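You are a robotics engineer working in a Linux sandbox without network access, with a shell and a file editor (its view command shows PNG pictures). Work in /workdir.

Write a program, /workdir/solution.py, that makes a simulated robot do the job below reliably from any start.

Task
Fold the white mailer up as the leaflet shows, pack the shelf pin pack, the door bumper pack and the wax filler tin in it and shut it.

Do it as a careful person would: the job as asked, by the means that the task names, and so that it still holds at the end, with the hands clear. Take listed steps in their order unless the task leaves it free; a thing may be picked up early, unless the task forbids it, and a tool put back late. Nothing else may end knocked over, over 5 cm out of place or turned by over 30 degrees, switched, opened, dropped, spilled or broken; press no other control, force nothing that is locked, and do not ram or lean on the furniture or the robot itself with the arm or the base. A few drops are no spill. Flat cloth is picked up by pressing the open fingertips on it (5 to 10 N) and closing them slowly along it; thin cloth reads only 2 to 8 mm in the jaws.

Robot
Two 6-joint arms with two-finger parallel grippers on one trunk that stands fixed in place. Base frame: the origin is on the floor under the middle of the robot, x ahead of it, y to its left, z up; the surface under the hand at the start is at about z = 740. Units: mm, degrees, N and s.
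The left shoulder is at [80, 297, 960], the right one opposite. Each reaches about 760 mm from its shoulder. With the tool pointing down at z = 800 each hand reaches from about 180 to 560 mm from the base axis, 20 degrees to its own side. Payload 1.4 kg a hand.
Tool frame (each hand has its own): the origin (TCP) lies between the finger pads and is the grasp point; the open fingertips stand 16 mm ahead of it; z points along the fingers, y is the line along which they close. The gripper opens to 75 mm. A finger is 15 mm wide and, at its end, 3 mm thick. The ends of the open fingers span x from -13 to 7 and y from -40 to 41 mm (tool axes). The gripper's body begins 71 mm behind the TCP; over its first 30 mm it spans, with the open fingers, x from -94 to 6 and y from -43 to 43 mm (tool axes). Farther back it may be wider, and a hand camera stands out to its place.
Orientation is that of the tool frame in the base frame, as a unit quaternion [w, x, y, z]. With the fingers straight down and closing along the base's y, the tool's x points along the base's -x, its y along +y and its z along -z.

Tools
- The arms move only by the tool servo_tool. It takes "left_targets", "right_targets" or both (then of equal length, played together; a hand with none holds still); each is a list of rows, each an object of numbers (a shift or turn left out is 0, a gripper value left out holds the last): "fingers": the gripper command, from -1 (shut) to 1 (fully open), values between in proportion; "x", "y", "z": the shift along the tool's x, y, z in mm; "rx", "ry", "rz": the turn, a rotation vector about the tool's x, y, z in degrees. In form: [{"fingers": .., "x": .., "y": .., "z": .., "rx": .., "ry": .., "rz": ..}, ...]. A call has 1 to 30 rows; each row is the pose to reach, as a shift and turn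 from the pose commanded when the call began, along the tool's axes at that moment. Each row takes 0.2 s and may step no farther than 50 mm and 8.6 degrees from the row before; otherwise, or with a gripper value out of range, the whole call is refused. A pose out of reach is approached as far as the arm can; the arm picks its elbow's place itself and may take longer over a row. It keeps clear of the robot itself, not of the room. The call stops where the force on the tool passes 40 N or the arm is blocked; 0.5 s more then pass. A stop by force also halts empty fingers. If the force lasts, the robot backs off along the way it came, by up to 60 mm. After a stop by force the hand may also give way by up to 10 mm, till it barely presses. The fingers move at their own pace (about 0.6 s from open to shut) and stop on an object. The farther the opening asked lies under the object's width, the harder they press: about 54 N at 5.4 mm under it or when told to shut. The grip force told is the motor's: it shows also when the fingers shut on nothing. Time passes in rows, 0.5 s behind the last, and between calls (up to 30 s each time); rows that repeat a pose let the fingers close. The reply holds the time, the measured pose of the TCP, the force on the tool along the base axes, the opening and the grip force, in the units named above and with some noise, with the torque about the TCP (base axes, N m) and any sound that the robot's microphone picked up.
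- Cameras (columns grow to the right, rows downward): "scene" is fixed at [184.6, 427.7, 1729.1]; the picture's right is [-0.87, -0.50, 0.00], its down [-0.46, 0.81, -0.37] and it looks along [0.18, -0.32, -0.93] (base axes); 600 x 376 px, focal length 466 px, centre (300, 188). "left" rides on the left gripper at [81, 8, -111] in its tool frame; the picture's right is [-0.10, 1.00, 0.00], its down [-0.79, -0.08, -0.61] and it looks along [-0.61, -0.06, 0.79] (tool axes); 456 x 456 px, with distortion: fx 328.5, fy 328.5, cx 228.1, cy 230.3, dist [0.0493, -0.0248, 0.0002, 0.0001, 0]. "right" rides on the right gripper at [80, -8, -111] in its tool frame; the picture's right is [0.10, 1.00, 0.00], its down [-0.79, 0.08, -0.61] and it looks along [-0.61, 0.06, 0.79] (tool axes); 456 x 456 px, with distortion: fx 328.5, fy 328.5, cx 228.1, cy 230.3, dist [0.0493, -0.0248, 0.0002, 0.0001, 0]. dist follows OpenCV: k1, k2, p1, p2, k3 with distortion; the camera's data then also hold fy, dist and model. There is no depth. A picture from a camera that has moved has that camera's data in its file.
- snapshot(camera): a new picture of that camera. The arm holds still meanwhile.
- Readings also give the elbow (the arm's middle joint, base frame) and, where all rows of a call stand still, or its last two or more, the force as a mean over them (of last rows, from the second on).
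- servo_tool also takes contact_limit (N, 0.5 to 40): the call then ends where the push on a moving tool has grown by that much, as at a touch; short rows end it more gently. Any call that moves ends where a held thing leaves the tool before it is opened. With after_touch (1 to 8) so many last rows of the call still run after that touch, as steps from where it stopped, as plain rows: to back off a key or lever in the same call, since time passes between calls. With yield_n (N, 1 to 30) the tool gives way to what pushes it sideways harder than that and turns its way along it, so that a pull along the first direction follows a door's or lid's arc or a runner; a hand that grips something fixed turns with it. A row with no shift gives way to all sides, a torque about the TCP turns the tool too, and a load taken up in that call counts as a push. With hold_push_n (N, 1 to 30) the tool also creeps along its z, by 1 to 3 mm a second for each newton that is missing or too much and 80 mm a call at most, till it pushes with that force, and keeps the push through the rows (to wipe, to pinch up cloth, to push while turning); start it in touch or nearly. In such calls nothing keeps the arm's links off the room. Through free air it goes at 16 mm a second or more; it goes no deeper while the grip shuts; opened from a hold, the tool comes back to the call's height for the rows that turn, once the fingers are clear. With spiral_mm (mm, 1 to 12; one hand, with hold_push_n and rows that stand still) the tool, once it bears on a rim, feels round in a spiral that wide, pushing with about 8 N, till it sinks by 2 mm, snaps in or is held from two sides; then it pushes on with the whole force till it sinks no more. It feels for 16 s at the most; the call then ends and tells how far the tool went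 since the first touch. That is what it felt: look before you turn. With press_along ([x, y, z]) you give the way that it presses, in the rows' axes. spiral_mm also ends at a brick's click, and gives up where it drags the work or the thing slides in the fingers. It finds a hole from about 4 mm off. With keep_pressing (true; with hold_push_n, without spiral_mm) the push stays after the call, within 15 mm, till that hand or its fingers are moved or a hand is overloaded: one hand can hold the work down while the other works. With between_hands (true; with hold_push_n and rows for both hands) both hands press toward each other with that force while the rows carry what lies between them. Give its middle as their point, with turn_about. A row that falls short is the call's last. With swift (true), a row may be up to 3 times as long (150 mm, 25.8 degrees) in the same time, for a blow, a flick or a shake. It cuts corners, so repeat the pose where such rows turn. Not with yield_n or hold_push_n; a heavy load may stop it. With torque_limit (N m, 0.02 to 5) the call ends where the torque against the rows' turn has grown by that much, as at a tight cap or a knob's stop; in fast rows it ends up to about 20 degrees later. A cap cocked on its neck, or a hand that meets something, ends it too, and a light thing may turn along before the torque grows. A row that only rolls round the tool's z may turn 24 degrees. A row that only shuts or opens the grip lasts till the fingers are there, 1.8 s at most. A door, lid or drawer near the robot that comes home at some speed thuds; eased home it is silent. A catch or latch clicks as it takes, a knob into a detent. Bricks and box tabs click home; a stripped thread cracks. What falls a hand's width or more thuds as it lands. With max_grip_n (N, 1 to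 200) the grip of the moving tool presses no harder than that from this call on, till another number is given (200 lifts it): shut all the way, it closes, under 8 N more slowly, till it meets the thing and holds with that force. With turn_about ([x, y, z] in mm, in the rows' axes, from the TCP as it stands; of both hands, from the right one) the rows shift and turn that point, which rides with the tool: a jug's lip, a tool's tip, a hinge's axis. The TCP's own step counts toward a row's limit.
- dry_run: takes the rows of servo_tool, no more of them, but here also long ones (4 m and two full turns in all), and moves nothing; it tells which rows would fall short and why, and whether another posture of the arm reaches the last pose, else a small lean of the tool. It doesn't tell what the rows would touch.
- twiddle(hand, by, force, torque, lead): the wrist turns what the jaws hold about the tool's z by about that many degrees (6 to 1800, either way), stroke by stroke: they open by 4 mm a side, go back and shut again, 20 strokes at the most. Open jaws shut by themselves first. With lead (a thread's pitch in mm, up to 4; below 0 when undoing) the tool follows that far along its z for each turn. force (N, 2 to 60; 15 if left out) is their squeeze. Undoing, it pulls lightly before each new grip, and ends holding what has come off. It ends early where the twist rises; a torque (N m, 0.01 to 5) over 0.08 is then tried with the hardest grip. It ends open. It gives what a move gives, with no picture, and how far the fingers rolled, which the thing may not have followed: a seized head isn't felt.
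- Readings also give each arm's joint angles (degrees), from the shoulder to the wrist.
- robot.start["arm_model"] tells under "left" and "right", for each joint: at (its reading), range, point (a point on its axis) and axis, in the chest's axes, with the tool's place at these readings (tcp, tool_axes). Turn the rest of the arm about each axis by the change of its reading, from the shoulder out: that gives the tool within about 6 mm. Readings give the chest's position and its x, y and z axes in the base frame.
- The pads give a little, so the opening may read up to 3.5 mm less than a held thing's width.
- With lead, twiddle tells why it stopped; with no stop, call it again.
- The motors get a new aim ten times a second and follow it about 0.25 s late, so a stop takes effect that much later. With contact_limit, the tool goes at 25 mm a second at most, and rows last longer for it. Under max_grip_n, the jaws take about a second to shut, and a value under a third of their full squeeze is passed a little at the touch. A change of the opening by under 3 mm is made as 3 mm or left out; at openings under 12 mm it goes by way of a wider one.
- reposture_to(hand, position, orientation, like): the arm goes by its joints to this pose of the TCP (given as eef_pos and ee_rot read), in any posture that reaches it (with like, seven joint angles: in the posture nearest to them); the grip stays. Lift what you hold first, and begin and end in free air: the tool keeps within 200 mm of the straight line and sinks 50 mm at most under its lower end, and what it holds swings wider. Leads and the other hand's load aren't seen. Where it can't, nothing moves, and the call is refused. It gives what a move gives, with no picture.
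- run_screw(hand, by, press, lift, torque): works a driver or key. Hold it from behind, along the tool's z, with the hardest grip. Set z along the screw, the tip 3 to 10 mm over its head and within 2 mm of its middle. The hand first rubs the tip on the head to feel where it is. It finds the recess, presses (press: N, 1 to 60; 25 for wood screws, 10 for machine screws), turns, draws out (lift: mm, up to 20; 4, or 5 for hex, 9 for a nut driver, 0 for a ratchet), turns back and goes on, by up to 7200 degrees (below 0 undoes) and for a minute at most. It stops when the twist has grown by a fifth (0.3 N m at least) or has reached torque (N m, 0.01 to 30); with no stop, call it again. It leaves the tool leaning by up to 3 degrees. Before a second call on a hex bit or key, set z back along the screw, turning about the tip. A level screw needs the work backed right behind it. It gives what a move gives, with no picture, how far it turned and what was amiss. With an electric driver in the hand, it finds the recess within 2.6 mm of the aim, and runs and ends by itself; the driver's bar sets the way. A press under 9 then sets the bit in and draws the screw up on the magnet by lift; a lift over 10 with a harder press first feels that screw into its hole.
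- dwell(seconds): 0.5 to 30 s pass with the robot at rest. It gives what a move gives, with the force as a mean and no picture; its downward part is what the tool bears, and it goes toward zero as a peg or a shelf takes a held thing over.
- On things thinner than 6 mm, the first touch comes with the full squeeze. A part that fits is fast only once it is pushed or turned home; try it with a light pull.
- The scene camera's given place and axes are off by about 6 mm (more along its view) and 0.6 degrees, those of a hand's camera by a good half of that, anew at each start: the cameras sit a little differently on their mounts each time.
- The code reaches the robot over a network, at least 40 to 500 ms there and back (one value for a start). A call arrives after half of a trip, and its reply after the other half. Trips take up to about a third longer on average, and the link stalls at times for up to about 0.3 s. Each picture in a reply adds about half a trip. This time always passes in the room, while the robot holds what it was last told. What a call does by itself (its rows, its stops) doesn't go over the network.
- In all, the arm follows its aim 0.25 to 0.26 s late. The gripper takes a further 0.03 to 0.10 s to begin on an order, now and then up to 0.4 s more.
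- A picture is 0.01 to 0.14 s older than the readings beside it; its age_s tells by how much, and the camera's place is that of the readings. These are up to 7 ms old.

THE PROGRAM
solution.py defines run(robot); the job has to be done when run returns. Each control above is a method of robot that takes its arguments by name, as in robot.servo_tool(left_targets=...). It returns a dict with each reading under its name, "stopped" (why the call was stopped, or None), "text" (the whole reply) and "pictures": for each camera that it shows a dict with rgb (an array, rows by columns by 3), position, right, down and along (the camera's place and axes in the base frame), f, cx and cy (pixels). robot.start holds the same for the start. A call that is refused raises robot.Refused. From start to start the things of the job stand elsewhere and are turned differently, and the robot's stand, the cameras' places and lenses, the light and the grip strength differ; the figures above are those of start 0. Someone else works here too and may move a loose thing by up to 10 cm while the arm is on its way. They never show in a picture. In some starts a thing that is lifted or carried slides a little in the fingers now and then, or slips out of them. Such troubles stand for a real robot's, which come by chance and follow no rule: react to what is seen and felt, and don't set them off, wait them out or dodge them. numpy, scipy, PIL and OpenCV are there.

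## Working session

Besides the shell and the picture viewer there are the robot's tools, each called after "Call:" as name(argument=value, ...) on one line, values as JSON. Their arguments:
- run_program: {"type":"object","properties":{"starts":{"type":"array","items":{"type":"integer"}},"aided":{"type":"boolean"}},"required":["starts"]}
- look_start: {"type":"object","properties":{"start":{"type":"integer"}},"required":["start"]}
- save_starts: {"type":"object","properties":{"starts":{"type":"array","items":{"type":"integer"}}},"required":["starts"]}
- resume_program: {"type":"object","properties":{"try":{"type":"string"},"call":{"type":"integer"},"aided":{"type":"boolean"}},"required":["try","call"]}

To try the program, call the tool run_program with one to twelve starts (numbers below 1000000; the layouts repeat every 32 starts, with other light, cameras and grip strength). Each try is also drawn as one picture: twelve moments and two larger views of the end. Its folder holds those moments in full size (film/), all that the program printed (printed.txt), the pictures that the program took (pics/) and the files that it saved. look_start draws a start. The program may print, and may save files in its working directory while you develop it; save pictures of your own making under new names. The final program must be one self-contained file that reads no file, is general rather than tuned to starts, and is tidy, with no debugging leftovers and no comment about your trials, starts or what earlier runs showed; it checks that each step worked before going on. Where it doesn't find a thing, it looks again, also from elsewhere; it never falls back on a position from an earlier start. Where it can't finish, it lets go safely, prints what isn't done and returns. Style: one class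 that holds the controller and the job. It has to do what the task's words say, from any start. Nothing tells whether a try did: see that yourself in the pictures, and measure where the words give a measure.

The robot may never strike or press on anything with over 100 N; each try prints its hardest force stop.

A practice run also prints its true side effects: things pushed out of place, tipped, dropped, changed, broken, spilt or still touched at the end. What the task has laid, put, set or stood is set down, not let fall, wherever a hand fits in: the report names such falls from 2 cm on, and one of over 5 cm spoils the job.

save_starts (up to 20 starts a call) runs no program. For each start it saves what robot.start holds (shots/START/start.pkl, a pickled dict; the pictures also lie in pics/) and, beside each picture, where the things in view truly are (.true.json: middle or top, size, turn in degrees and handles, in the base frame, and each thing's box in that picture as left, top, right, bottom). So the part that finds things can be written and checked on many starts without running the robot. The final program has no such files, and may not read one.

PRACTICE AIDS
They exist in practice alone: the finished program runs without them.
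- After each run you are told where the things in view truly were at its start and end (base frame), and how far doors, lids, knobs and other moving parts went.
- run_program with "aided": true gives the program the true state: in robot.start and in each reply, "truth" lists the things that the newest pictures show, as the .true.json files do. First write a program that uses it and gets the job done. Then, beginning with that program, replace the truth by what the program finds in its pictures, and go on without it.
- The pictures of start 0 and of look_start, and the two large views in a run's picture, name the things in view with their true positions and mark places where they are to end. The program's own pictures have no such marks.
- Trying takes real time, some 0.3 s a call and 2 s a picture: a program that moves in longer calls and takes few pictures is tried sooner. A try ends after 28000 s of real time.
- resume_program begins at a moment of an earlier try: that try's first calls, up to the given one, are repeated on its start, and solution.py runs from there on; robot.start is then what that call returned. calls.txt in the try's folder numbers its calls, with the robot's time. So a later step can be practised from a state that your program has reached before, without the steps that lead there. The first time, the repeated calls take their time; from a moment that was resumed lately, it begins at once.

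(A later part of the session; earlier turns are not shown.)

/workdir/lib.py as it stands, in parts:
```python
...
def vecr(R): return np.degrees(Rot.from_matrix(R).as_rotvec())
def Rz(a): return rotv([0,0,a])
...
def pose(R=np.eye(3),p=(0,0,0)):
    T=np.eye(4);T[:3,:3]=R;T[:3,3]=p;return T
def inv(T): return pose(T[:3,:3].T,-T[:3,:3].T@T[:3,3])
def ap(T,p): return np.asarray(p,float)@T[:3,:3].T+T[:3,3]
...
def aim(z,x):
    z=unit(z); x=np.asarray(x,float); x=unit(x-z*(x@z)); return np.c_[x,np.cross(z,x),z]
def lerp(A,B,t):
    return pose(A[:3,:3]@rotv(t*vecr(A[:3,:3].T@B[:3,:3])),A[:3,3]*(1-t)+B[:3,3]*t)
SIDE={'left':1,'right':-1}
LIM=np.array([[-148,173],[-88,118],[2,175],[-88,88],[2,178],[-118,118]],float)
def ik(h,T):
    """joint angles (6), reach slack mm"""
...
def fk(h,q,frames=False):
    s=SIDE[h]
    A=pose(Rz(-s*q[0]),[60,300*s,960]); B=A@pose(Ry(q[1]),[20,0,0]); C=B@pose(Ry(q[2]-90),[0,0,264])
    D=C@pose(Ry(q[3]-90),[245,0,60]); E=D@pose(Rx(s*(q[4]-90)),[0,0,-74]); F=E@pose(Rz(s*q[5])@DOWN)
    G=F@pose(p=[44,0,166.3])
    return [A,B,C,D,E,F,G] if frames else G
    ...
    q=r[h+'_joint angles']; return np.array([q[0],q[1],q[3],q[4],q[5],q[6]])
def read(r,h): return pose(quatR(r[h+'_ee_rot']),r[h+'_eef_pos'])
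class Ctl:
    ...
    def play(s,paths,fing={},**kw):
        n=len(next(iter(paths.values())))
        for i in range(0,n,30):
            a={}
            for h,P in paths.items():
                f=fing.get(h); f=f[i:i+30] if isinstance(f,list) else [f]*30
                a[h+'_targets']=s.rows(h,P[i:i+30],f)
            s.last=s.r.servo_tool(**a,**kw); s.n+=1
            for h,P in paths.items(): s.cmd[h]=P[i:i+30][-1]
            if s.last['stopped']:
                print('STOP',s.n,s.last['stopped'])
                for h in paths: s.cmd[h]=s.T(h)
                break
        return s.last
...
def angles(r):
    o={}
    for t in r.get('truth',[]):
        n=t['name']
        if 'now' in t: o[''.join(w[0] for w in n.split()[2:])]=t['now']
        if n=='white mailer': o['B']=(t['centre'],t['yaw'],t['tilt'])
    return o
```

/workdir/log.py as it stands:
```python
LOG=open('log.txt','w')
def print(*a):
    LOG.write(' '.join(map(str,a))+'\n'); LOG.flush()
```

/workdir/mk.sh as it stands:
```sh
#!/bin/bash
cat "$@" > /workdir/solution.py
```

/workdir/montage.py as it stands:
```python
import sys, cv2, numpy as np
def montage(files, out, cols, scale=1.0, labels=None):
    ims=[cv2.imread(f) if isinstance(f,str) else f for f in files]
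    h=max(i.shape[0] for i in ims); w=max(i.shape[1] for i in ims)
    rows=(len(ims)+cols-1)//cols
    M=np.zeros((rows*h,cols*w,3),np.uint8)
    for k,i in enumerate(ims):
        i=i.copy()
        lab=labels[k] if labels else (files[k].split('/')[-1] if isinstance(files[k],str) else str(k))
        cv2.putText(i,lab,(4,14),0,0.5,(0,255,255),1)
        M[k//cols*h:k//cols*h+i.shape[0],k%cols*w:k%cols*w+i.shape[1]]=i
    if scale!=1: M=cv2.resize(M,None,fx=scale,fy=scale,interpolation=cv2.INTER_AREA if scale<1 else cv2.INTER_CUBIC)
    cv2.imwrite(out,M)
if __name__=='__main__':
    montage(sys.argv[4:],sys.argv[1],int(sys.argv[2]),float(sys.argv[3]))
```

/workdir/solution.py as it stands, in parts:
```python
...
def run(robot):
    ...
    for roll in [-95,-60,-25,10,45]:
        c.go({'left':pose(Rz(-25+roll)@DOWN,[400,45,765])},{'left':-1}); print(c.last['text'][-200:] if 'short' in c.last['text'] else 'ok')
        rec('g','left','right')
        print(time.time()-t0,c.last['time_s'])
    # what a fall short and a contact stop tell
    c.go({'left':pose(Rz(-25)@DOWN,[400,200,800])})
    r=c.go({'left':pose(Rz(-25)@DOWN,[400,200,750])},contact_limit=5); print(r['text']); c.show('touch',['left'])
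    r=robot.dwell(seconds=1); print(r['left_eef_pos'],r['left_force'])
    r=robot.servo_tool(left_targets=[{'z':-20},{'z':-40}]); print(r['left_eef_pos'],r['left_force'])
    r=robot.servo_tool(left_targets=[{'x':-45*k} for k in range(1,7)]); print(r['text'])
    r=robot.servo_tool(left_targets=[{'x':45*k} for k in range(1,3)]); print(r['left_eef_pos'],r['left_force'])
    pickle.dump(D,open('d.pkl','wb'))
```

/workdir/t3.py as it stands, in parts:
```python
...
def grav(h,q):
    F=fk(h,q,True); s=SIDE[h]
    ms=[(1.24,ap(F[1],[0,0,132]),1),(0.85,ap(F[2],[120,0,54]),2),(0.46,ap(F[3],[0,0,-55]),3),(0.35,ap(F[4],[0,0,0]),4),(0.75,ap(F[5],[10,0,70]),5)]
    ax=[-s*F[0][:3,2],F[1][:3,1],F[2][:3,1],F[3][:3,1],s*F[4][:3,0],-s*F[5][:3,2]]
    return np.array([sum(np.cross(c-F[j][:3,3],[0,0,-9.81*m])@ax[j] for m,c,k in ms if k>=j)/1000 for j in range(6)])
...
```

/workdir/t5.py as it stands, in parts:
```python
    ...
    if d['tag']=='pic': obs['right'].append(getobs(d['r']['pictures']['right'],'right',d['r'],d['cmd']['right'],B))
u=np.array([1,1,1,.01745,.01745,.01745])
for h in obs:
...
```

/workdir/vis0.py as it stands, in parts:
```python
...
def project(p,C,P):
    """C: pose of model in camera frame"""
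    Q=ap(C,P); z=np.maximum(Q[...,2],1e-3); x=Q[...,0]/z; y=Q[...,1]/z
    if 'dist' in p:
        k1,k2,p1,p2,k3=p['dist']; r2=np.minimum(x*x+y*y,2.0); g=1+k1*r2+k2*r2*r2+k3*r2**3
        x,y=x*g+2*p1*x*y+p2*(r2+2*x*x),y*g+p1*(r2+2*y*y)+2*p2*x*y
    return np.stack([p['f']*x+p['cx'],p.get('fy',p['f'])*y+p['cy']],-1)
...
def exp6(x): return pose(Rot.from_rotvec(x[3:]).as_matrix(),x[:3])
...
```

```bash
cd /workdir; python3 - <<'E'
s=open('t5.py').read()
s=s[:s.index("u=np.array")]+'''
pickle.dump(obs,open('v/obs18.pkl','wb'))
'''
open('t5.py','w').write(s)
E
python3 t5.py; cat > t7.py <<'E'
from vis0 import *
from scipy.optimize import least_squares
exec(open('t3.py').read().split('def grav')[1].split('for o in obs')[0].join(['def grav','']))
obs=pickle.load(open('v/obs18.pkl','rb'))
B=pose(Rz(-90.3),[444.4,116,743])
u=np.array([1,1,1,.01745,.01745,.01745])
tips={'left':[[136.8,199.5],[316.2,184.2],[225,192]],'right':[[142.9,175],[316.2,190],[230.6,182.8]]}
for tx in (4,6.5):
 TP=np.array([[tx,-39,16],[tx,39,16],[tx,0,16.]])
 for h in obs:
  for o in obs[h]: o['g']=grav(h,o['q'])
  for sag in (0,1):
    M0=obs[h][0]['M']
    def model(x,o): return inv(fk(h,o['q']+x[:6]+x[12:18]*o['d']+x[18:24]*(o['g']-[0,8,5,.4,0,0]))@M0@exp6(x[6:12]*u))@B@exp6(x[24:30]*u)
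    sig=np.r_[[2]*6,[3]*3,[.4]*3,[.3]+[.01]*5,np.array([.001,.2,.2,1,1,1])*(sag+1e-3),[.4,.4,.1,.01,.01,.3]]
    def res(x): return np.concatenate([((project(o['p'],model(x,o),o['P'])-o['uv'])*o['n']).sum(1)[::4]*.5 for o in obs[h]]+[x/sig,(project(obs[h][0]['p'],inv(M0@exp6(x[6:12]*u)),TP)-tips[h]).ravel()*3])
    s=least_squares(res,np.zeros(30),x_scale=sig); print(tx,h,(2*np.std(s.fun)).round(2),s.x.reshape(5,6).round(2).tolist(),s.fun[-6:]/3)
E
python3 t7.py
```

```text
4 left 1.08 [[-0.88, -0.2, 0.91, -1.08, -1.26, 5.51], [0.66, -0.36, 3.43, -0.26, -0.1, 0.19], [-0.15, 0.0, -0.02, 0.01, -0.01, -0.0], [0.0, 0.0, 0.0, -0.0, -0.0, 0.0], [0.94, 1.62, -0.01, -0.01, -0.01, 0.63]] [ 1.3  0.2 -0.9  0.1  0.2  0.3]
4 left 0.99 [[-0.89, -0.78, 1.61, -1.4, -1.26, 5.51], [0.67, 0.03, 3.95, -0.08, -0.1, 0.16], [-0.13, -0.01, -0.01, 0.01, -0.02, -0.0], [0.0, 0.06, 0.05, 0.08, 0.39, 0.34], [0.55, 0.77, 0.02, -0.01, -0.01, 0.68]] [ 1.   0.2 -0.6  0.1  0.2  0.3]
4 right 1.03 [[-0.3, -0.01, 0.68, -1.25, -1.46, -3.31], [0.56, 3.87, -0.66, -0.03, -0.54, -0.15], [-0.09, -0.01, 0.02, -0.01, -0.01, 0.0], [0.0, 0.0, 0.0, 0.0, 0.0, 0.0], [-0.41, 0.43, 0.0, -0.0, 0.0, 0.22]] [ 0.6  0.1 -0.6  0.1  0.   0. ]
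4 right 0.87 [[-0.12, -0.42, 1.09, -1.34, -1.15, -2.98], [0.17, 4.44, -0.29, 0.21, -0.4, -0.13], [-0.08, -0.01, 0.01, 0.0, -0.01, -0.0], [0.0, 0.02, 0.18, 1.09, 1.92, 0.24], [-0.35, 0.36, 0.0, -0.0, 0.0, 0.15]] [ 0.4  0.1 -0.5  0.1  0.1  0.1]
6.5 left 1.08 [[-0.88, -0.27, 0.64, -0.7, -1.24, 5.44], [0.42, -2.85, 3.84, -0.48, -0.08, 0.17], [-0.16, 0.0, -0.02, 0.0, -0.01, -0.01], [0.0, 0.0, 0.0, 0.0, 0.0, 0.0], [0.76, 1.26, -0.04, -0.0, -0.01, 0.6]] [-0.1 -0.3  0.2 -0.5  0.1 -0.3]
6.5 left 0.95 [[-0.9, -0.83, 1.16, -0.79, -1.23, 5.43], [0.46, -2.32, 4.44, -0.21, -0.09, 0.12], [-0.14, -0.01, -0.01, 0.01, -0.01, -0.01], [0.0, 0.07, -0.01, 0.37, 1.27, 0.45], [0.46, 0.6, -0.0, -0.01, -0.01, 0.63]] [-0.5 -0.1  0.6 -0.3  0.  -0.1]
6.5 right 1.01 [[-0.34, 0.2, -0.03, -0.53, -1.49, -3.37], [0.83, 1.25, -1.34, -0.25, -0.56, -0.14], [-0.11, -0.01, 0.03, -0.02, -0.01, 0.0], [-0.0, -0.0, 0.0, 0.0, 0.0, 0.0], [-0.0, 0.06, 0.01, -0.0, 0.0, 0.25]] [ 0.1 -0.1 -0.  -0.   0.1 -0.1]
6.5 right 0.78 [[-0.16, 0.04, 0.08, -0.45, -1.19, -3.06], [0.52, 1.53, -1.23, -0.12, -0.45, -0.14], [-0.11, -0.01, 0.02, 0.0, -0.01, -0.0], [0.0, -0.01, 0.18, 1.16, 2.37, 0.13], [-0.08, 0.12, 0.0, -0.0, 0.0, 0.19]] [-0.  -0.1 -0.1  0.1  0.1 -0. ]
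```

```bash
cd /workdir
cat > ctl.py <<'E'
BAND=np.array([.38,.9,.7,.5,.28,.42])
TIP=np.array([2.5,0,16])
def tool(p,z,x):
    R=aim(z,x); return pose(R,np.asarray(p,float)-R@TIP)
class Arm2:
    def __init__(s,robot,off,state=None):
        s.r=robot; s.last=robot.start; s.off={h:np.array(o) for h,o in off.items()}; s.n=0
        s.cmd={h:read(robot.start,h) for h in SIDE}
        s.q={h:s.qnow(h) for h in SIDE}
        s.dir={h:np.zeros(6) for h in SIDE}
        if state: s.cmd,s.q,s.dir,s.n=state
        s.states={}
    def qnow(s,h): return ik(h,read(s.last,h))[0]+s.off[h]
    def now(s,h): return fk(h,s.qnow(h))
    def goal(s,h): return fk(h,s.q[h])
    def tick(s):
        s.n+=1; s.states[s.n]=pickle.loads(pickle.dumps((s.cmd,s.q,s.dir,s.n))); pickle.dump(s.states,open('states.pkl','wb'))
    def send(s,Q,fing={},ff=1.0,**kw):
        C={}
        for h,qs in Q.items():
            C[h]=[]
            for q in qs:
                s.dir[h]=np.clip(s.dir[h]+(q-s.q[h])/0.2,-1,1); s.q[h]=q
                qc=q-s.off[h]+BAND*s.dir[h]*ff
                if (qc<LIM[:,0]+.5).any() or (qc>LIM[:,1]-.5).any(): raise Exception(f'limit {h} {qc}')
                C[h].append(fk(h,qc))
        n=len(C[h])
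        for i in range(0,n,30):
            a={}
            for h,P in C.items():
                f=fing.get(h); f=f[i:i+30] if isinstance(f,list) else [f]*30
                rows=[]
                for T,g in zip(P[i:i+30],f):
                    D=inv(s.cmd[h])@T
                    rows.append(dict(zip(['x','y','z','rx','ry','rz'],map(float,np.r_[D[:3,3],vecr(D[:3,:3])]))))
                    if g is not None: rows[-1]['fingers']=float(g)
                a[h+'_targets']=rows
            s.last=s.r.servo_tool(**a,**kw)
            for h,P in C.items(): s.cmd[h]=P[i:i+30][-1]
            odd={k:v for k,v in s.last.items() if 'hand' in k or 'sound' in k or 'heard' in k or 'micro' in k}
            if odd: print('!!',s.n+1,odd)
            if s.last['stopped'] or any('reach' in k for k in odd):
                print('STOP',s.n+1,s.last['stopped'])
                for h in C: s.cmd[h]=read(s.last,h); s.q[h]=s.qnow(h); s.dir[h]*=0
                s.tick(); raise Exception('stopped')
            s.tick()
        return s.last
    def go(s,goals,fing={},step=30,turn=6,joint=False,**kw):
        goals={h:(g if isinstance(g,list) else [g]) for h,g in goals.items()}
        Q={h:[] for h in goals}; cur={h:s.goal(h) for h in goals}
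        for k in range(len(next(iter(goals.values())))):
            n=1
            for h,G in goals.items():
                if ik(h,G[k])[1]<3: raise Exception(f'reach {h} {G[k][:3,3]}')
                if joint:
                    a,b=ik(h,cur[h])[0],ik(h,G[k])[0]; P=[fk(h,a+(b-a)*t/8) for t in range(9)]
                else: P=[lerp(cur[h],G[k],t/8) for t in range(9)]
                for A,B in zip(P[:-1],P[1:]):
                    D=inv(A)@B; n=max(n,int(np.ceil(8*np.linalg.norm(D[:3,3])/step-1e-6)),int(np.ceil(8*np.linalg.norm(vecr(D[:3,:3]))/turn-1e-6)))
            for h,G in goals.items():
                a,b=ik(h,cur[h])[0],ik(h,G[k])[0]
                Q[h]+=[a+(b-a)*(i+1)/n if joint else ik(h,lerp(cur[h],G[k],(i+1)/n))[0] for i in range(n)]; cur[h]=G[k]
        return s.send(Q,fing,**kw)
    def snap(s,cam):
        r=s.r.snapshot(camera=cam); s.tick(); return r
    def show(s,tag,hands=SIDE,B=np.eye(4)):
        for h in hands:
            T=inv(B)@s.now(h);G=inv(B)@s.goal(h)
            print(f'[{s.n}] {tag} {h[0]} t={s.last["time_s"]:.0f} tip',ap(T,TIP),'err',ap(T,TIP)-ap(G,TIP),'F',B[:3,:3].T@s.last[h+'_force'],'gap',s.last[h+'_finger_gap'])
    def look(s,tag,cams=('scene',)):
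        o={}
        for cam in cams: o.update(angles(s.snap(cam)))
        print(f'[{s.n}] {tag}',{k:v for k,v in o.items() if k=='B' or abs(v)>0.5}); return o
OFF18={'left':[-0.88,-0.27,0.64,-0.7,-1.24,5.44],'right':[-0.34,0.2,-0.03,-0.53,-1.49,-3.37]}
def sc(a): return np.sin(np.radians(a)),np.cos(np.radians(a))
def lean(az,tilt):
    s,c=sc(tilt); return np.array([s*sc(az)[1],s*sc(az)[0],-c])
E
cat > ex/e4.py <<'E'
def run(robot):
    c=Arm2(robot,OFF18); B=pose(Rz(-90),[444.6,116.3,740])
    hold=lambda z: B@tool([60,25,z],lean(150,38),[.8,-.5,0])
    c.go({'right':hold(40),'left':B@tool([-50,-145,60],lean(90,20),[0,-1,0])},{'right':-1,'left':-1},joint=True); c.show('over',B=B)
    c.go({'right':hold(-15)},step=10); c.show('hold',['right'],B)
    def arc(a,r,z0=0): 
        s,k=sc(a); return B@tool([-50,-61.5-r*k,z0+r*s],lean(90,20),[0,-1,0])
    c.go({'left':[B@tool([-50,-142,10],lean(90,20),[0,-1,0]),B@tool([-50,-142,-2],lean(90,20),[0,-1,0])]},step=10); c.show('table',['left'],B)
    c.go({'left':arc(0,58,-2)},step=4); c.show('edge',['left'],B); c.look('edge',['left'])
    c.go({'left':[arc(a,58,-2) for a in range(3,31,3)]}); c.show('30',['left'],B); c.look('30',['left'])
    c.go({'left':[arc(a,56) for a in range(35,61,5)]}); c.show('60',['left'],B); c.look('60',['left'])
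    c.go({'left':[arc(a,56) for a in range(55,19,-5)]}); c.show('back',['left'],B); c.look('back',['left'])
    for top in (85,105,125,150):
        c.go({'left':[arc(a,54) for a in range(20,top+1,5)]}); c.show(top,['left'],B); c.look(top,['left'])
        c.go({'left':[arc(a,54) for a in range(top,19,-5)]}); c.show('back',['left'],B); c.look('back',['left'])
    robot.dwell(seconds=15); c.tick(); c.look('later',['left','scene'])
E
./mk.sh lib.py log.py ctl.py ex/e4.py; cat > chk.py <<'E'
import sys,pickle,numpy as np
src=open('solution.py').read().replace("LOG=open('log.txt','w')","LOG=open('/dev/null','w')").replace("'states.pkl','wb'","'/dev/null','wb'")
G={}; exec(src,G)
class Fake:
    Refused=Exception
    def __init__(s,st): s.start=st; s.T={h:G['read'](st,h) for h in G['SIDE']}; s.n=0; s.t=0; s.m=99
    def rep(s):
        r=dict(s.start); r['truth']=[]; r['time_s']=s.t; s.n+=1
        for h,T in s.T.items(): r[h+'_eef_pos']=T[:3,3]; r[h+'_ee_rot']=G['Rquat'](T[:3,:3])
        return r
    def servo_tool(s,**k):
        for h in s.T:
            T0=s.T[h]
            for w in k.get(h+'_targets',[]):
                T=T0@G['pose'](G['rotv']([w['rx'],w['ry'],w['rz']]),[w['x'],w['y'],w['z']]); D=G['inv'](s.T[h])@T
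                assert np.linalg.norm(D[:3,3])<50 and np.linalg.norm(G['vecr'](D[:3,:3]))<8.6,(s.n,D)
                s.T[h]=T; s.m=min(s.m,G['margin'](h,T))
        s.t+=.8+.2*len(k.get('left_targets',k.get('right_targets'))); return s.rep()
    def __getattr__(s,n): return lambda **k: s.rep()
f=Fake(pickle.load(open(f'shots/{sys.argv[1]}/start.pkl','rb'))); G['run'](f); print('ok calls',f.n,'time',round(f.t),'margin',round(f.m,1))
E
python3 chk.py 18
```

```text
ok calls 30 time 56 margin 22.1
```

Call:
run_program(starts=[18], aided=true)

```text
start 18: the program crashed; ended at 7 s after 3 calls; force stops 0; side effects: wj mailer is still touched; picture: runs/006_start18/film.png
truly, at the start (base frame, mm): white mailer middle [444.0, 116.0, 741.0], turned -90.0 degrees; shelf pin pack middle [561.0, -162.0, 749.0], turned 156.0 degrees; white mailer inside top [448.0, 116.0, 743.0], turned -90.0 degrees; door bumper pack middle [611.0, -77.0, 748.0], turned -87.0 degrees; wax filler tin middle [370.0, -177.0, 749.0], turned -148.0 degrees; white mailer front wall middle [351.0, 116.0, 741.0], turned to 0.0 degrees (shut 90.0, open 0.0); white mailer left front ear middle [352.0, 234.0, 741.0], turned to -0.0 degrees (shut 90.0, open 0.0); white mailer right front ear middle [351.0, -1.0, 741.0], turned to -0.0 degrees (shut 90.0, open 0.0); white mailer right inner wall middle [443.0, -81.0, 741.0], turned to 0.0 degrees (shut 90.0, open 0.0); white mailer right wall top middle [443.0, -46.0, 741.0], turned to 0.0 degrees (shut 90.0, open 0.0); white mailer right outer wall middle [444.0, -10.0, 741.0], turned to 0.0 degrees (shut 90.0, open 0.0); white mailer left outer wall middle [445.0, 242.0, 741.0], turned to 0.0 degrees (shut 90.0,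 open 0.0); white mailer left wall top middle [445.0, 278.0, 741.0], turned to 0.0 degrees (shut 90.0, open 0.0); black liner middle [500.0, -235.0, 747.0], turned 0.0 degrees; white mailer left inner wall middle [446.0, 313.0, 741.0], turned to 0.0 degrees (shut 90.0, open 0.0); white mailer back wall middle [539.0, 115.0, 741.0], turned to -0.0 degrees (shut 90.0, open 0.0)
truly, at the end (base frame, mm): white mailer middle [448.0, 120.0, 741.0], turned -90.0 degrees; shelf pin pack middle [561.0, -162.0, 749.0], turned 156.0 degrees; white mailer inside top [452.0, 120.0, 743.0], turned -90.0 degrees; door bumper pack middle [611.0, -77.0, 748.0], turned -87.0 degrees; wax filler tin middle [370.0, -177.0, 749.0], turned -148.0 degrees; white mailer right outer wall middle [448.0, -6.0, 742.0], turned to 0.0 degrees (shut 90.0, open 0.0); white mailer right back ear middle [541.0, 2.0, 742.0], turned to 0.0 degrees (shut 90.0, open 0.0); white mailer front wall middle [355.0, 120.0, 742.0], turned to 0.0 degrees (shut 90.0, open 0.0); white mailer right wall top middle [448.0, -42.0, 742.0], turned to -0.0 degrees (shut 90.0, open 0.0); white mailer back wall middle [543.0, 119.0, 741.0], turned to 0.0 degrees (shut 90.0, open 0.0); white mailer left front ear middle [356.0, 237.0, 742.0], turned to 0.0 degrees (shut 90.0, open 0.0); white mailer right front ear middle [355.0, 3.0, 742.0], turned to 0.0 degrees (shut 90.0, open 0.0); white mailer right inner wall middle [448.0, -77.0, 742.0], turned to -0.0 degrees (shut 90.0, open 0.0); white mailer right lid wing middle [635.0, 13.0, 742.0], turned to 0.0 degrees (shut 90.0, open 0.0); white mailer left outer wall middle [449.0, 246.0, 742.0], turned to 0.0 degrees (shut 90.0, open 0.0); white mailer lid middle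 [635.0, 119.0, 741.0], turned to -0.0 degrees (shut 90.0, open 0.0)
truly, parts that move: white mailer front wall turns from 90 (shut) to 0 (open) degrees: 0 at the start, 0 to 0 on the way, 0 at the end; white mailer left front ear turns from 90 (shut) to 0 (open) degrees: -0 at the start, -0 to -0 on the way, 0 at the end; white mailer right front ear turns from 90 (shut) to 0 (open) degrees: -0 at the start, -0 to -0 on the way, 0 at the end; white mailer right inner wall turns from 90 (shut) to 0 (open) degrees: 0 at the start, 0 to 0 on the way, -0 at the end; white mailer right wall top turns from 90 (shut) to 0 (open) degrees: 0 at the start, 0 to 0 on the way, -0 at the end; white mailer right outer wall turns from 90 (shut) to 0 (open) degrees: 0 at the start, 0 to 0 on the way, 0 at the end; white mailer left outer wall turns from 90 (shut) to 0 (open) degrees: 0 at the start, 0 to 0 on the way, 0 at the end; white mailer left wall top turns from 90 (shut) to 0 (open) degrees: 0 at the start, 0 to 0 on the way, 0 at the end
Traceback (most recent call last):
  File "solution.py", line 191, in run
    c.go({'left':[B@tool([-50,-142,10],lean(90,20),[0,-1,0]),B@tool([-50,-142,-2],lean(90,20),[0,-1,0])]},step=10); c.show('table',['left'],B)
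    ~~~~^^^^^^^^^^^^^^^^^^^^^^^^^^^^^^^^^^^^^^^^^^^^^^^^^^^^^^^^^^^^^^^^^^^^^^^^^^^^^^^^^^^^^^^^^^^^^^^^^^^^^^^^^^
  File "solution.py", line 169, in go
    return s.send(Q,fing,**kw)
           ~~~~~~^^^^^^^^^^^^^
  File "solution.py", line 151, in send
    s.tick(); raise Exception('stopped')
              ^^^^^^^^^^^^^^^^^^^^^^^^^^
Exception: stopped
```

```bash
cd /workdir; cat > last.sh <<'E'
#!/bin/bash
# usage: last.sh [cols] [scale] [glob]
cd /workdir; d=$(ls -d runs/* | sort | tail -1); echo $d; cut -c1-260 $d/log.txt
f=$(ls $d/pics/${3:-*}.png | grep -v '/000_'); [ -n "$f" ] && python3 montage.py v/a.png ${1:-5} ${2:-0.7} $f
E
chmod +x last.sh; ./last.sh 5 0.6
```

```text
runs/006_start18
[1] over l t=3 tip [ -49.8 -145.3   61.2] err [ 0.2 -0.3  1.2] F [ 1.4  3.2 -0.3] gap 0.0
[1] over r t=3 tip [60.7 23.8 39.7] err [ 0.7 -1.2 -0.3] F [ 3.5 -3.7  1. ] gap 0.0
[2] hold r t=5 tip [55.1 29.7  3.6] err [-4.9  4.7 18.6] F [ 3.5 -4.5  7.3] gap 0.0
!! 3 {'left hand out of reach, approached as far as the arm can': "row 4 (row 4: the arm would meet the robot's body; short by 5.0 mm and 0.0 degrees)"}
STOP 3 None
```

View /workdir/v/a.png

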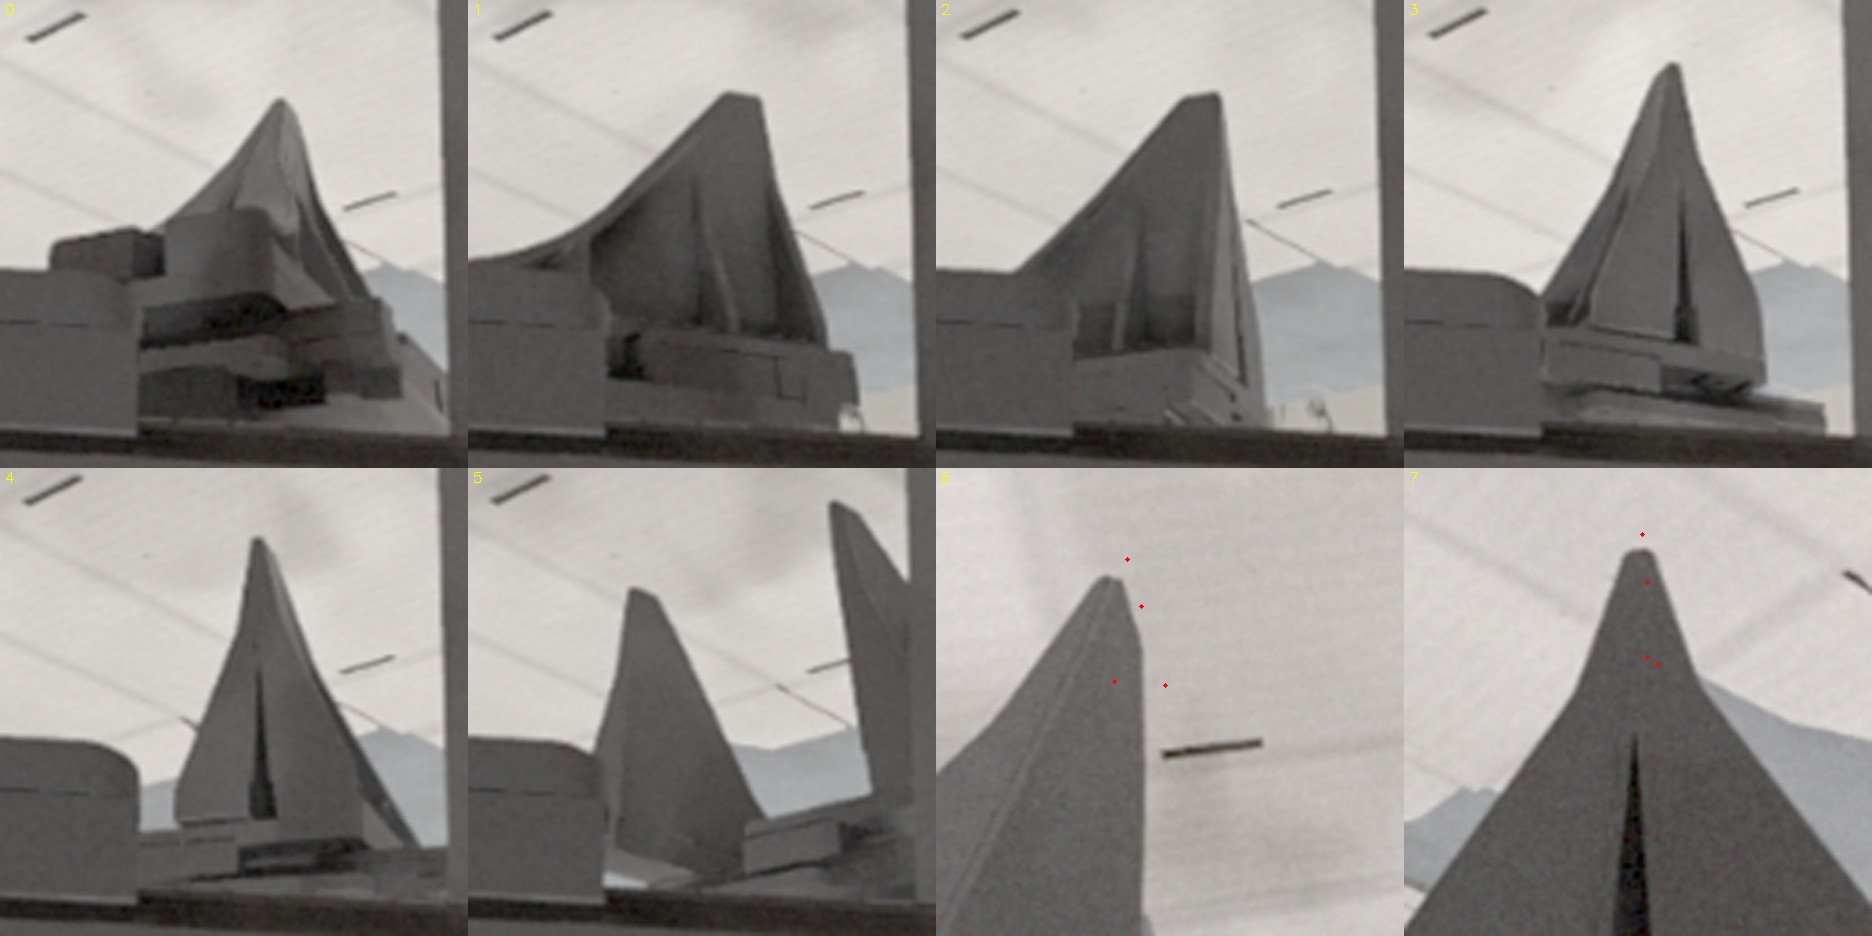

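```bash
cd /workdir
python3 - <<'E'
s=open('ctl.py').read()
s=s.replace("class Arm2:","""KP=np.array([80,80,80,40,10,10.])
def jac(h,q):
    F=fk(h,q,True); s=SIDE[h]; p=ap(F[6],TIP)
    ax=[-s*F[0][:3,2],F[1][:3,1],F[2][:3,1],F[3][:3,1],s*F[4][:3,0],-s*F[5][:3,2]]
    return np.array([np.cross(a,p-f[:3,3]) for a,f in zip(ax,F)]).T/1000
class Arm2:""")
s=s.replace("s.states={}\n","s.states={}; s.F={h:np.zeros(3) for h in SIDE}\n")
s=s.replace("qc=q-s.off[h]+BAND*s.dir[h]*ff","qc=q-s.off[h]+BAND*s.dir[h]*ff+np.degrees(jac(h,q).T@s.F[h]/KP)")
s=s.replace("if state: s.cmd,s.q,s.dir,s.n=state\n        s.states={}; s.F={h:np.zeros(3) for h in SIDE}","s.states={}; s.F={h:np.zeros(3) for h in SIDE}\n        if state: s.cmd,s.q,s.dir,s.n,s.F=state")
s=s.replace("(s.cmd,s.q,s.dir,s.n)","(s.cmd,s.q,s.dir,s.n,s.F)")
s=s.replace("    def snap(s,cam):","""    def push(s,h,F,n=3):
        F0=s.F[h].copy(); s.F[h]=np.array(F,float); return s.send({h:[s.q[h]]*2})
    def jshow(s,h):
        q=ik(h,read(s.last,h))[0]; J=jac(h,q)
        print('   jerr',np.round(ik(h,s.cmd[h])[0]-q,2).tolist(),'F',s.last[h+'_force'],'M',s.last[h+'_torque'],'q',q.round(1).tolist())
    def snap(s,cam):""")
open('ctl.py','w').write(s)
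s=open('ex/e4.py').read()
s=s.replace("[0,-1,0]","[-1,0,0]").replace("c.go({'right':hold(-15)},step=10); c.show('hold',['right'],B)","""c.go({'right':hold(3)},step=10); c.show('hold',['right'],B); c.jshow('right')
    for f in (6,12): c.push('right',[0,0,-f]); c.show('hold',['right'],B); c.jshow('right')""")
open('ex/e4.py','w').write(s)
s=open('last.sh').read().replace("f=$(","rm -f v/a.png; f=$(");open('last.sh','w').write(s)
s=open('log.py').read()
open('tail.py','w').write('''
_run=run
def run(robot):
    import traceback
    try: _run(robot)
    except Exception: print(traceback.format_exc()[-500:])
''')
E
./mk.sh lib.py log.py ctl.py ex/e4.py; python3 chk.py 18; cat tail.py >> solution.py
```

```text
ok calls 32 time 59 margin 20.9
```

Call:
run_program(starts=[18], aided=true)

```text
start 18: the program ran to its end; ended at 86 s after 32 calls; force stops 0; side effects: wj mailer is still touched; picture: runs/007_start18/film.png
truly, at the start (base frame, mm): white mailer middle [444.0, 116.0, 741.0], turned -90.0 degrees; shelf pin pack middle [561.0, -162.0, 749.0], turned 156.0 degrees; white mailer inside top [448.0, 116.0, 743.0], turned -90.0 degrees; door bumper pack middle [611.0, -77.0, 748.0], turned -87.0 degrees; wax filler tin middle [370.0, -177.0, 749.0], turned -148.0 degrees; white mailer front wall middle [351.0, 116.0, 741.0], turned to 0.0 degrees (shut 90.0, open 0.0); white mailer left front ear middle [352.0, 234.0, 741.0], turned to -0.0 degrees (shut 90.0, open 0.0); white mailer right front ear middle [351.0, -1.0, 741.0], turned to -0.0 degrees (shut 90.0, open 0.0); white mailer right inner wall middle [443.0, -81.0, 741.0], turned to 0.0 degrees (shut 90.0, open 0.0); white mailer right wall top middle [443.0, -46.0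, 741.0], turned to 0.0 degrees (shut 90.0, open 0.0); white mailer right outer wall middle [444.0, -10.0, 741.0], turned to 0.0 degrees (shut 90.0, open 0.0); white mailer left outer wall middle [445.0, 242.0, 741.0], turned to 0.0 degrees (shut 90.0, open 0.0); white mailer left wall top middle [445.0, 278.0, 741.0], turned to 0.0 degrees (shut 90.0, open 0.0); black liner middle [500.0, -235.0, 747.0], turned 0.0 degrees; white mailer left inner wall middle [446.0, 313.0, 741.0], turned to 0.0 degrees (shut 90.0, open 0.0); white mailer back wall middle [539.0, 115.0, 741.0], turned to -0.0 degrees (shut 90.0, open 0.0)
truly, at the end (base frame, mm): white mailer middle [445.0, 117.0, 741.0], turned -90.0 degrees; shelf pin pack middle [561.0, -162.0, 749.0], turned 156.0 degrees; white mailer inside top [449.0, 117.0, 743.0], turned -90.0 degrees; door bumper pack middle [611.0, -77.0, 748.0], turned -87.0 degrees; wax filler tin middle [370.0, -177.0, 749.0], turned -148.0 degrees; white mailer right outer wall middle [445.0, -9.0, 741.0], turned to 0.0 degrees (shut 90.0, open 0.0); white mailer front wall middle [352.0, 117.0, 742.0], turned to 0.0 degrees (shut 90.0, open 0.0); white mailer left front ear middle [353.0, 235.0, 742.0], turned to -0.0 degrees (shut 90.0, open 0.0); white mailer right back ear middle [538.0, -1.0, 741.0], turned to 0.0 degrees (shut 90.0, open 0.0); white mailer right wall top middle [445.0, -45.0, 742.0], turned to -0.0 degrees (shut 90.0, open 0.0); white mailer back wall middle [539.0, 117.0, 741.0], turned to 0.0 degrees (shut 90.0, open 0.0); white mailer right front ear middle [352.0, 0.0, 741.0], turned to 0.0 degrees (shut 90.0, open 0.0); white mailer right inner wall middle [444.0, -80.0, 742.0], turned to -0.0 degrees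 (shut 90.0, open 0.0); white mailer left outer wall middle [446.0, 243.0, 742.0], turned to -0.0 degrees (shut 90.0, open 0.0); white mailer left wall top middle [446.0, 279.0, 742.0], turned to -0.0 degrees (shut 90.0, open 0.0); white mailer right lid wing middle [632.0, 10.0, 741.0], turned to 0.0 degrees (shut 90.0, open 0.0)
truly, parts that move: white mailer front wall turns from 90 (shut) to 0 (open) degrees: 0 at the start, 0 to 0 on the way, 0 at the end; white mailer left front ear turns from 90 (shut) to 0 (open) degrees: -0 at the start, -0 to -0 on the way, -0 at the end; white mailer right front ear turns from 90 (shut) to 0 (open) degrees: -0 at the start, -0 to -0 on the way, 0 at the end; white mailer right inner wall turns from 90 (shut) to 0 (open) degrees: 0 at the start, 0 to 0 on the way, -0 at the end; white mailer right wall top turns from 90 (shut) to 0 (open) degrees: 0 at the start, 0 to 0 on the way, -0 at the end; white mailer right outer wall turns from 90 (shut) to 0 (open) degrees: 0 at the start, 0 to 0 on the way, 0 at the end; white mailer left outer wall turns from 90 (shut) to 0 (open) degrees: 0 at the start, 0 to 0 on the way, -0 at the end; white mailer left wall top turns from 90 (shut) to 0 (open) degrees: 0 at the start, 0 to 0 on the way, -0 at the end
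```

```bash
cd /workdir; ./last.sh 5 0.6
```

```text
runs/007_start18
[1] over l t=4 tip [ -49.1 -145.2   60.6] err [ 0.9 -0.2  0.6] F [ 1.7  2.  -0.2] gap 0.0
[1] over r t=4 tip [60.2 25.3 40.2] err [0.2 0.3 0.2] F [ 3.7 -4.4  0.8] gap 0.0
[2] hold r t=6 tip [59.5 24.3  4.5] err [-0.5 -0.7  1.5] F [ 0.8 -1.2  2.5] gap 0.0
   jerr [0.23, 1.14, 0.68, -0.75, -0.47, -0.3] F [-1.2, -0.8, 2.5] M [-0.02, 0.06, 0.01] q [38.3, 50.9, 88.8, 4.8, 78.2, -12.0]
[3] hold r t=7 tip [60.  23.9  2.5] err [ 0.  -1.1 -0.5] F [ 1.9 -1.9  9. ] gap 0.0
   jerr [0.21, 3.17, 1.99, 0.32, 0.33, -0.22] F [-1.9, -1.9, 9.0] M [-0.05, 0.06, 0.01] q [38.3, 51.2, 88.8, 4.7, 78.3, -12.2]
[4] hold r t=9 tip [60.7 23.2  1.2] err [ 0.7 -1.8 -1.8] F [ 5.7 -5.  19.3] gap 0.0
   jerr [0.17, 5.46, 2.87, 1.81, 1.02, -0.26] F [-5.0, -5.7, 19.3] M [-0.01, 0.01, 0.03] q [38.4, 51.1, 89.3, 4.2, 78.4, -12.2]
[5] table l t=11 tip [ -53.3 -144.1   -1.4] err [-3.3 -2.1  0.6] F [ 0.4 -2.5  7.4] gap 0.0
[6] edge l t=13 tip [ -53.9 -143.    -1.2] err [ -3.9 -23.5   0.8] F [  1.6 -11.4  14.6] gap 0.0
[7] edge {'B': ([445.0, 116.0, 741.0], -90.0, 0)}
[8] 30 l t=17 tip [ -46.9 -110.5   27.4] err [3.1 1.2 0.4] F [-0.7 -0.9 -1.9] gap 0.0
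[9] 30 {'B': ([445.0, 116.0, 741.0], -90.0, 0)}
[10] 60 l t=20 tip [-50.2 -88.7  48.9] err [-0.2  0.8  0.4] F [-0.2 -0.9 -0.5] gap 0.0
[11] 60 {'B': ([445.0, 116.0, 741.0], -90.0, 0)}
[12] back l t=23 tip [ -51.  -118.8   16. ] err [-1.  -4.7 -3.2] F [0.  0.1 1.3] gap 0.0
[13] back {'B': ([445.0, 116.0, 741.0], -90.0, 0)}
[14] 85 l t=27 tip [-50.7 -65.8  52.9] err [-0.7  0.4 -0.9] F [-1.2 -2.1  0.5] gap 0.0
[15] 85 {'B': ([445.0, 116.0, 741.0], -90.0, 0)}
[16] back l t=32 tip [ -50.7 -115.5   15.7] err [-0.7 -3.2 -2.8] F [0.5 0.9 0.6] gap 0.0
[17] back {'B': ([445.0, 116.0, 741.0], -90.0, 0)}
[18] 105 l t=37 tip [-51.  -46.1  50.8] err [-1.   1.5 -1.4] F [-0.8 -1.8  0.1] gap 0.0
[19] 105 {'B': ([445.0, 116.0, 741.0], -90.0, 0)}
[20] back l t=42 tip [ -51.5 -117.5   15.5] err [-1.5 -5.2 -3. ] F [-0.4  0.4  2.3] gap 0.0
[21] back {'B': ([445.0, 116.0, 741.0], -90.0, 0)}
[22] 125 l t=48 tip [-50.3 -29.7  43.4] err [-0.3  0.9 -0.8] F [-0.8 -2.2  0.1] gap 0.0
[23] 125 {'B': ([445.0, 116.0, 741.0], -90.0, 0)}
[24] back l t=54 tip [ -50.1 -115.4   15.1] err [-0.1 -3.2 -3.4] F [0.7 0.3 0.7] gap 0.0
[25] back {'B': ([445.0, 117.0, 741.0], -90.0, 0)}
[26] 150 l t=61 tip [-50.5 -13.6  25.5] err [-0.5  1.2 -1.5] F [ 0.4 -1.9  1.4] gap 0.0
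[27] 150 {'B': ([445.0, 117.0, 741.0], -90.0, 0)}
[28] back l t=68 tip [ -50.1 -116.1   14.9] err [-0.1 -3.9 -3.6] F [-0.5  0.1  1.1] gap 0.0
[29] back {'B': ([445.0, 117.0, 741.0], -90.0, 0)}
[32] later {'B': ([445.0, 117.0, 741.0], -90.0, 0)}
```

```bash
cd /workdir
python3 - <<'E'
s=open('ctl.py').read()
s=s.replace("    def snap(s,cam):","""    def tipnow(s,h): return ap(s.now(h),TIP)
    def touch(s,h,T,depth=2.5):
        # T: pose with the tip at the expected surface; returns height error of the surface
        s.go({h:pose(p=[0,0,8])@T},step=15)
        for d in (depth,2*depth,3*depth):
            s.go({h:pose(p=[0,0,-d])@T},step=3); e=s.tipnow(h)[2]-ap(s.goal(h),TIP)[2]
            print('   touch',d,e.round(1),s.last[h+'_force'])
            if e>1.8: break
        return e-d
    def snap(s,cam):""")
open('ctl.py','w').write(s)
E
cat > ex/e5.py <<'E'
def run(robot):
    c=Arm2(robot,OFF18); B=pose(Rz(-90),[444.6,116.3,740]); K=[]
    hold=lambda z: B@tool([60,25,z],lean(150,38),[.8,-.5,0])
    fin=lambda y,z: B@tool([-50,y,z],lean(90,10),[-1,0,0])
    c.go({'right':hold(40),'left':fin(-145,60)},{'right':-1,'left':-1},joint=True); c.show('over',B=B)
    c.go({'right':hold(4)},step=10); c.push('right',[0,0,-8]); c.show('hold',['right'],B)
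    dz=c.touch('left',fin(-150,1)); c.go({'left':fin(-150,1+dz)})
    for F in [(0,0,-8),(0,0,-16),(6,0,-16),(-6,0,-16),(0,6,-16),(0,-6,-16),(0,0,-16),(0,0,-4),(0,0,0)]:
        c.push('left',F); K.append((c.cmd['left'],c.last)); c.show(F,['left'],B); c.jshow('left')
    pickle.dump(K,open('k.pkl','wb'))
    c.go({'left':fin(-145,15)})
    dz=1+c.touch('left',fin(-131,1)); c.show('table',['left'],B)
    c.F['left']=B[:3,:3]@[0,2,0.]; c.go({'left':fin(-131,dz)}); c.go({'left':fin(-127,dz)},step=1.5); c.show('slide',['left'],B)
    c.push('left',B[:3,:3]@[0,6,0.]); c.show('edge',['left'],B); c.look('edge',['left'])
    def arc(a,r): 
        s,k=sc(a); return fin(-61.5-r*k,dz+r*s)
    c.go({'left':[arc(a,65) for a in range(2,21,2)]}); c.show('20',['left'],B); c.look('20',['left'])
    c.F['left']*=0
    c.go({'left':[arc(a,56) for a in range(25,61,5)]}); c.show('60',['left'],B); c.look('60',['left'])
    c.go({'left':[arc(a,56) for a in range(55,19,-5)]}); c.show('back',['left'],B); o=c.look('back',['left'])
    if o['fw']<5: return
    for top in (85,105,125,150):
        c.go({'left':[arc(a,54) for a in range(20,top+1,5)]}); c.show(top,['left'],B); c.look(top,['left'])
        c.go({'left':[arc(a,54) for a in range(top,19,-5)]}); c.show('back',['left'],B); c.look('back',['left'])
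    robot.dwell(seconds=15); c.tick(); c.look('later',['left','scene'])
E
sed -i "s/r\['truth'\]=\[\]/r['truth']=[{'name':'white mailer front wall','now':30}]/" chk.py
./mk.sh lib.py log.py ctl.py ex/e5.py; python3 chk.py 18; cat tail.py >> solution.py
```

```text
Traceback (most recent call last):
  File "/workdir/chk.py", line 20, in <module>
    f=Fake(pickle.load(open(f'shots/{sys.argv[1]}/start.pkl','rb'))); G['run'](f); print('ok calls',f.n,'time',round(f.t),'margin',round(f.m,1))
                                                                      ~~~~~~~~^^^
  File "<string>", line 211, in run
  File "<string>", line 176, in push
  File "<string>", line 149, in send
  File "/workdir/chk.py", line 16, in servo_tool
    assert np.linalg.norm(D[:3,3])<50 and np.linalg.norm(G['vecr'](D[:3,:3]))<8.6,(s.n,D)
           ^^^^^^^^^^^^^^^^^^^^^^^^^^^^^^^^^^^^^^^^^^^^^^^^^^^^^^^^^^^^^^^^^^^^^^
AssertionError: (11, array([[  1. ,   0. ,  -0. ,   3.4],
       [ -0. ,   1. ,  -0.2, -54.8],
       [  0. ,   0.2,   1. ,   7.3],
       [  0. ,   0. ,   0. ,   1. ]]))
```

Call:
run_program(starts=[18], aided=true)

```text
start 18: the program ran to its end; ended at 19 s after 12 calls; force stops 0; side effects: wj mailer is still touched; picture: runs/008_start18/film.png
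truly, at the start (base frame, mm): white mailer middle [444.0, 116.0, 741.0], turned -90.0 degrees; shelf pin pack middle [561.0, -162.0, 749.0], turned 156.0 degrees; white mailer inside top [448.0, 116.0, 743.0], turned -90.0 degrees; door bumper pack middle [611.0, -77.0, 748.0], turned -87.0 degrees; wax filler tin middle [370.0, -177.0, 749.0], turned -148.0 degrees; white mailer front wall middle [351.0, 116.0, 741.0], turned to 0.0 degrees (shut 90.0, open 0.0); white mailer left front ear middle [352.0, 234.0, 741.0], turned to -0.0 degrees (shut 90.0, open 0.0); white mailer right front ear middle [351.0, -1.0, 741.0], turned to -0.0 degrees (shut 90.0, open 0.0); white mailer right inner wall middle [443.0, -81.0, 741.0], turned to 0.0 degrees (shut 90.0, open 0.0); white mailer right wall top middle [443.0, -46.0, 741.0], turned to 0.0 degrees (shut 90.0, open 0.0); white mailer right outer wall middle [444.0, -10.0, 741.0], turned to 0.0 degrees (shut 90.0, open 0.0); white mailer left outer wall middle [445.0, 242.0, 741.0], turned to 0.0 degrees (shut 90.0, open 0.0); white mailer left wall top middle [445.0, 278.0, 741.0], turned to 0.0 degrees (shut 90.0, open 0.0); black liner middle [500.0, -235.0, 747.0], turned 0.0 degrees; white mailer left inner wall middle [446.0, 313.0, 741.0], turned to 0.0 degrees (shut 90.0, open 0.0); white mailer back wall middle [539.0, 115.0, 741.0], turned to -0.0 degrees (shut 90.0, open 0.0)
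truly, at the end (base frame, mm): white mailer middle [445.0, 116.0, 741.0], turned -90.0 degrees; shelf pin pack middle [561.0, -162.0, 749.0], turned 156.0 degrees; white mailer inside top [449.0, 116.0, 743.0], turned -90.0 degrees; door bumper pack middle [611.0, -77.0, 748.0], turned -87.0 degrees; wax filler tin middle [370.0, -177.0, 749.0], turned -148.0 degrees; white mailer right outer wall middle [444.0, -10.0, 742.0], turned to 0.0 degrees (shut 90.0, open 0.0); white mailer front wall middle [351.0, 117.0, 742.0], turned to 0.0 degrees (shut 90.0, open 0.0); white mailer right back ear middle [537.0, -2.0, 742.0], turned to 0.0 degrees (shut 90.0, open 0.0); white mailer right wall top middle [444.0, -46.0, 742.0], turned to -0.0 degrees (shut 90.0, open 0.0); white mailer left front ear middle [353.0, 234.0, 742.0], turned to 0.0 degrees (shut 90.0, open 0.0); white mailer back wall middle [539.0, 116.0, 742.0], turned to 0.0 degrees (shut 90.0, open 0.0); white mailer right front ear middle [351.0, -1.0, 742.0], turned to 0.0 degrees (shut 90.0, open 0.0); white mailer right inner wall middle [444.0, -81.0, 742.0], turned to -0.0 degrees (shut 90.0, open 0.0); white mailer right lid wing middle [631.0, 9.0, 742.0], turned to 0.0 degrees (shut 90.0, open 0.0); white mailer lid middle [631.0, 115.0, 742.0], turned to -0.0 degrees (shut 90.0, open 0.0); white mailer left outer wall middle [446.0, 242.0, 742.0], turned to 0.0 degrees (shut 90.0, open 0.0)
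truly, parts that move: white mailer front wall turns from 90 (shut) to 0 (open) degrees: 0 at the start, 0 to 0 on the way, 0 at the end; white mailer left front ear turns from 90 (shut) to 0 (open) degrees: -0 at the start, -0 to -0 on the way, 0 at the end; white mailer right front ear turns from 90 (shut) to 0 (open) degrees: -0 at the start, -0 to -0 on the way, 0 at the end; white mailer right inner wall turns from 90 (shut) to 0 (open) degrees: 0 at the start, 0 to 0 on the way, -0 at the end; white mailer right wall top turns from 90 (shut) to 0 (open) degrees: 0 at the start, 0 to 0 on the way, -0 at the end; white mailer right outer wall turns from 90 (shut) to 0 (open) degrees: 0 at the start, 0 to 0 on the way, 0 at the end; white mailer left outer wall turns from 90 (shut) to 0 (open) degrees: 0 at the start, 0 to 0 on the way, 0 at the end; white mailer left wall top turns from 90 (shut) to 0 (open) degrees: 0 at the start, 0 to 0 on the way, 0 at the end
```

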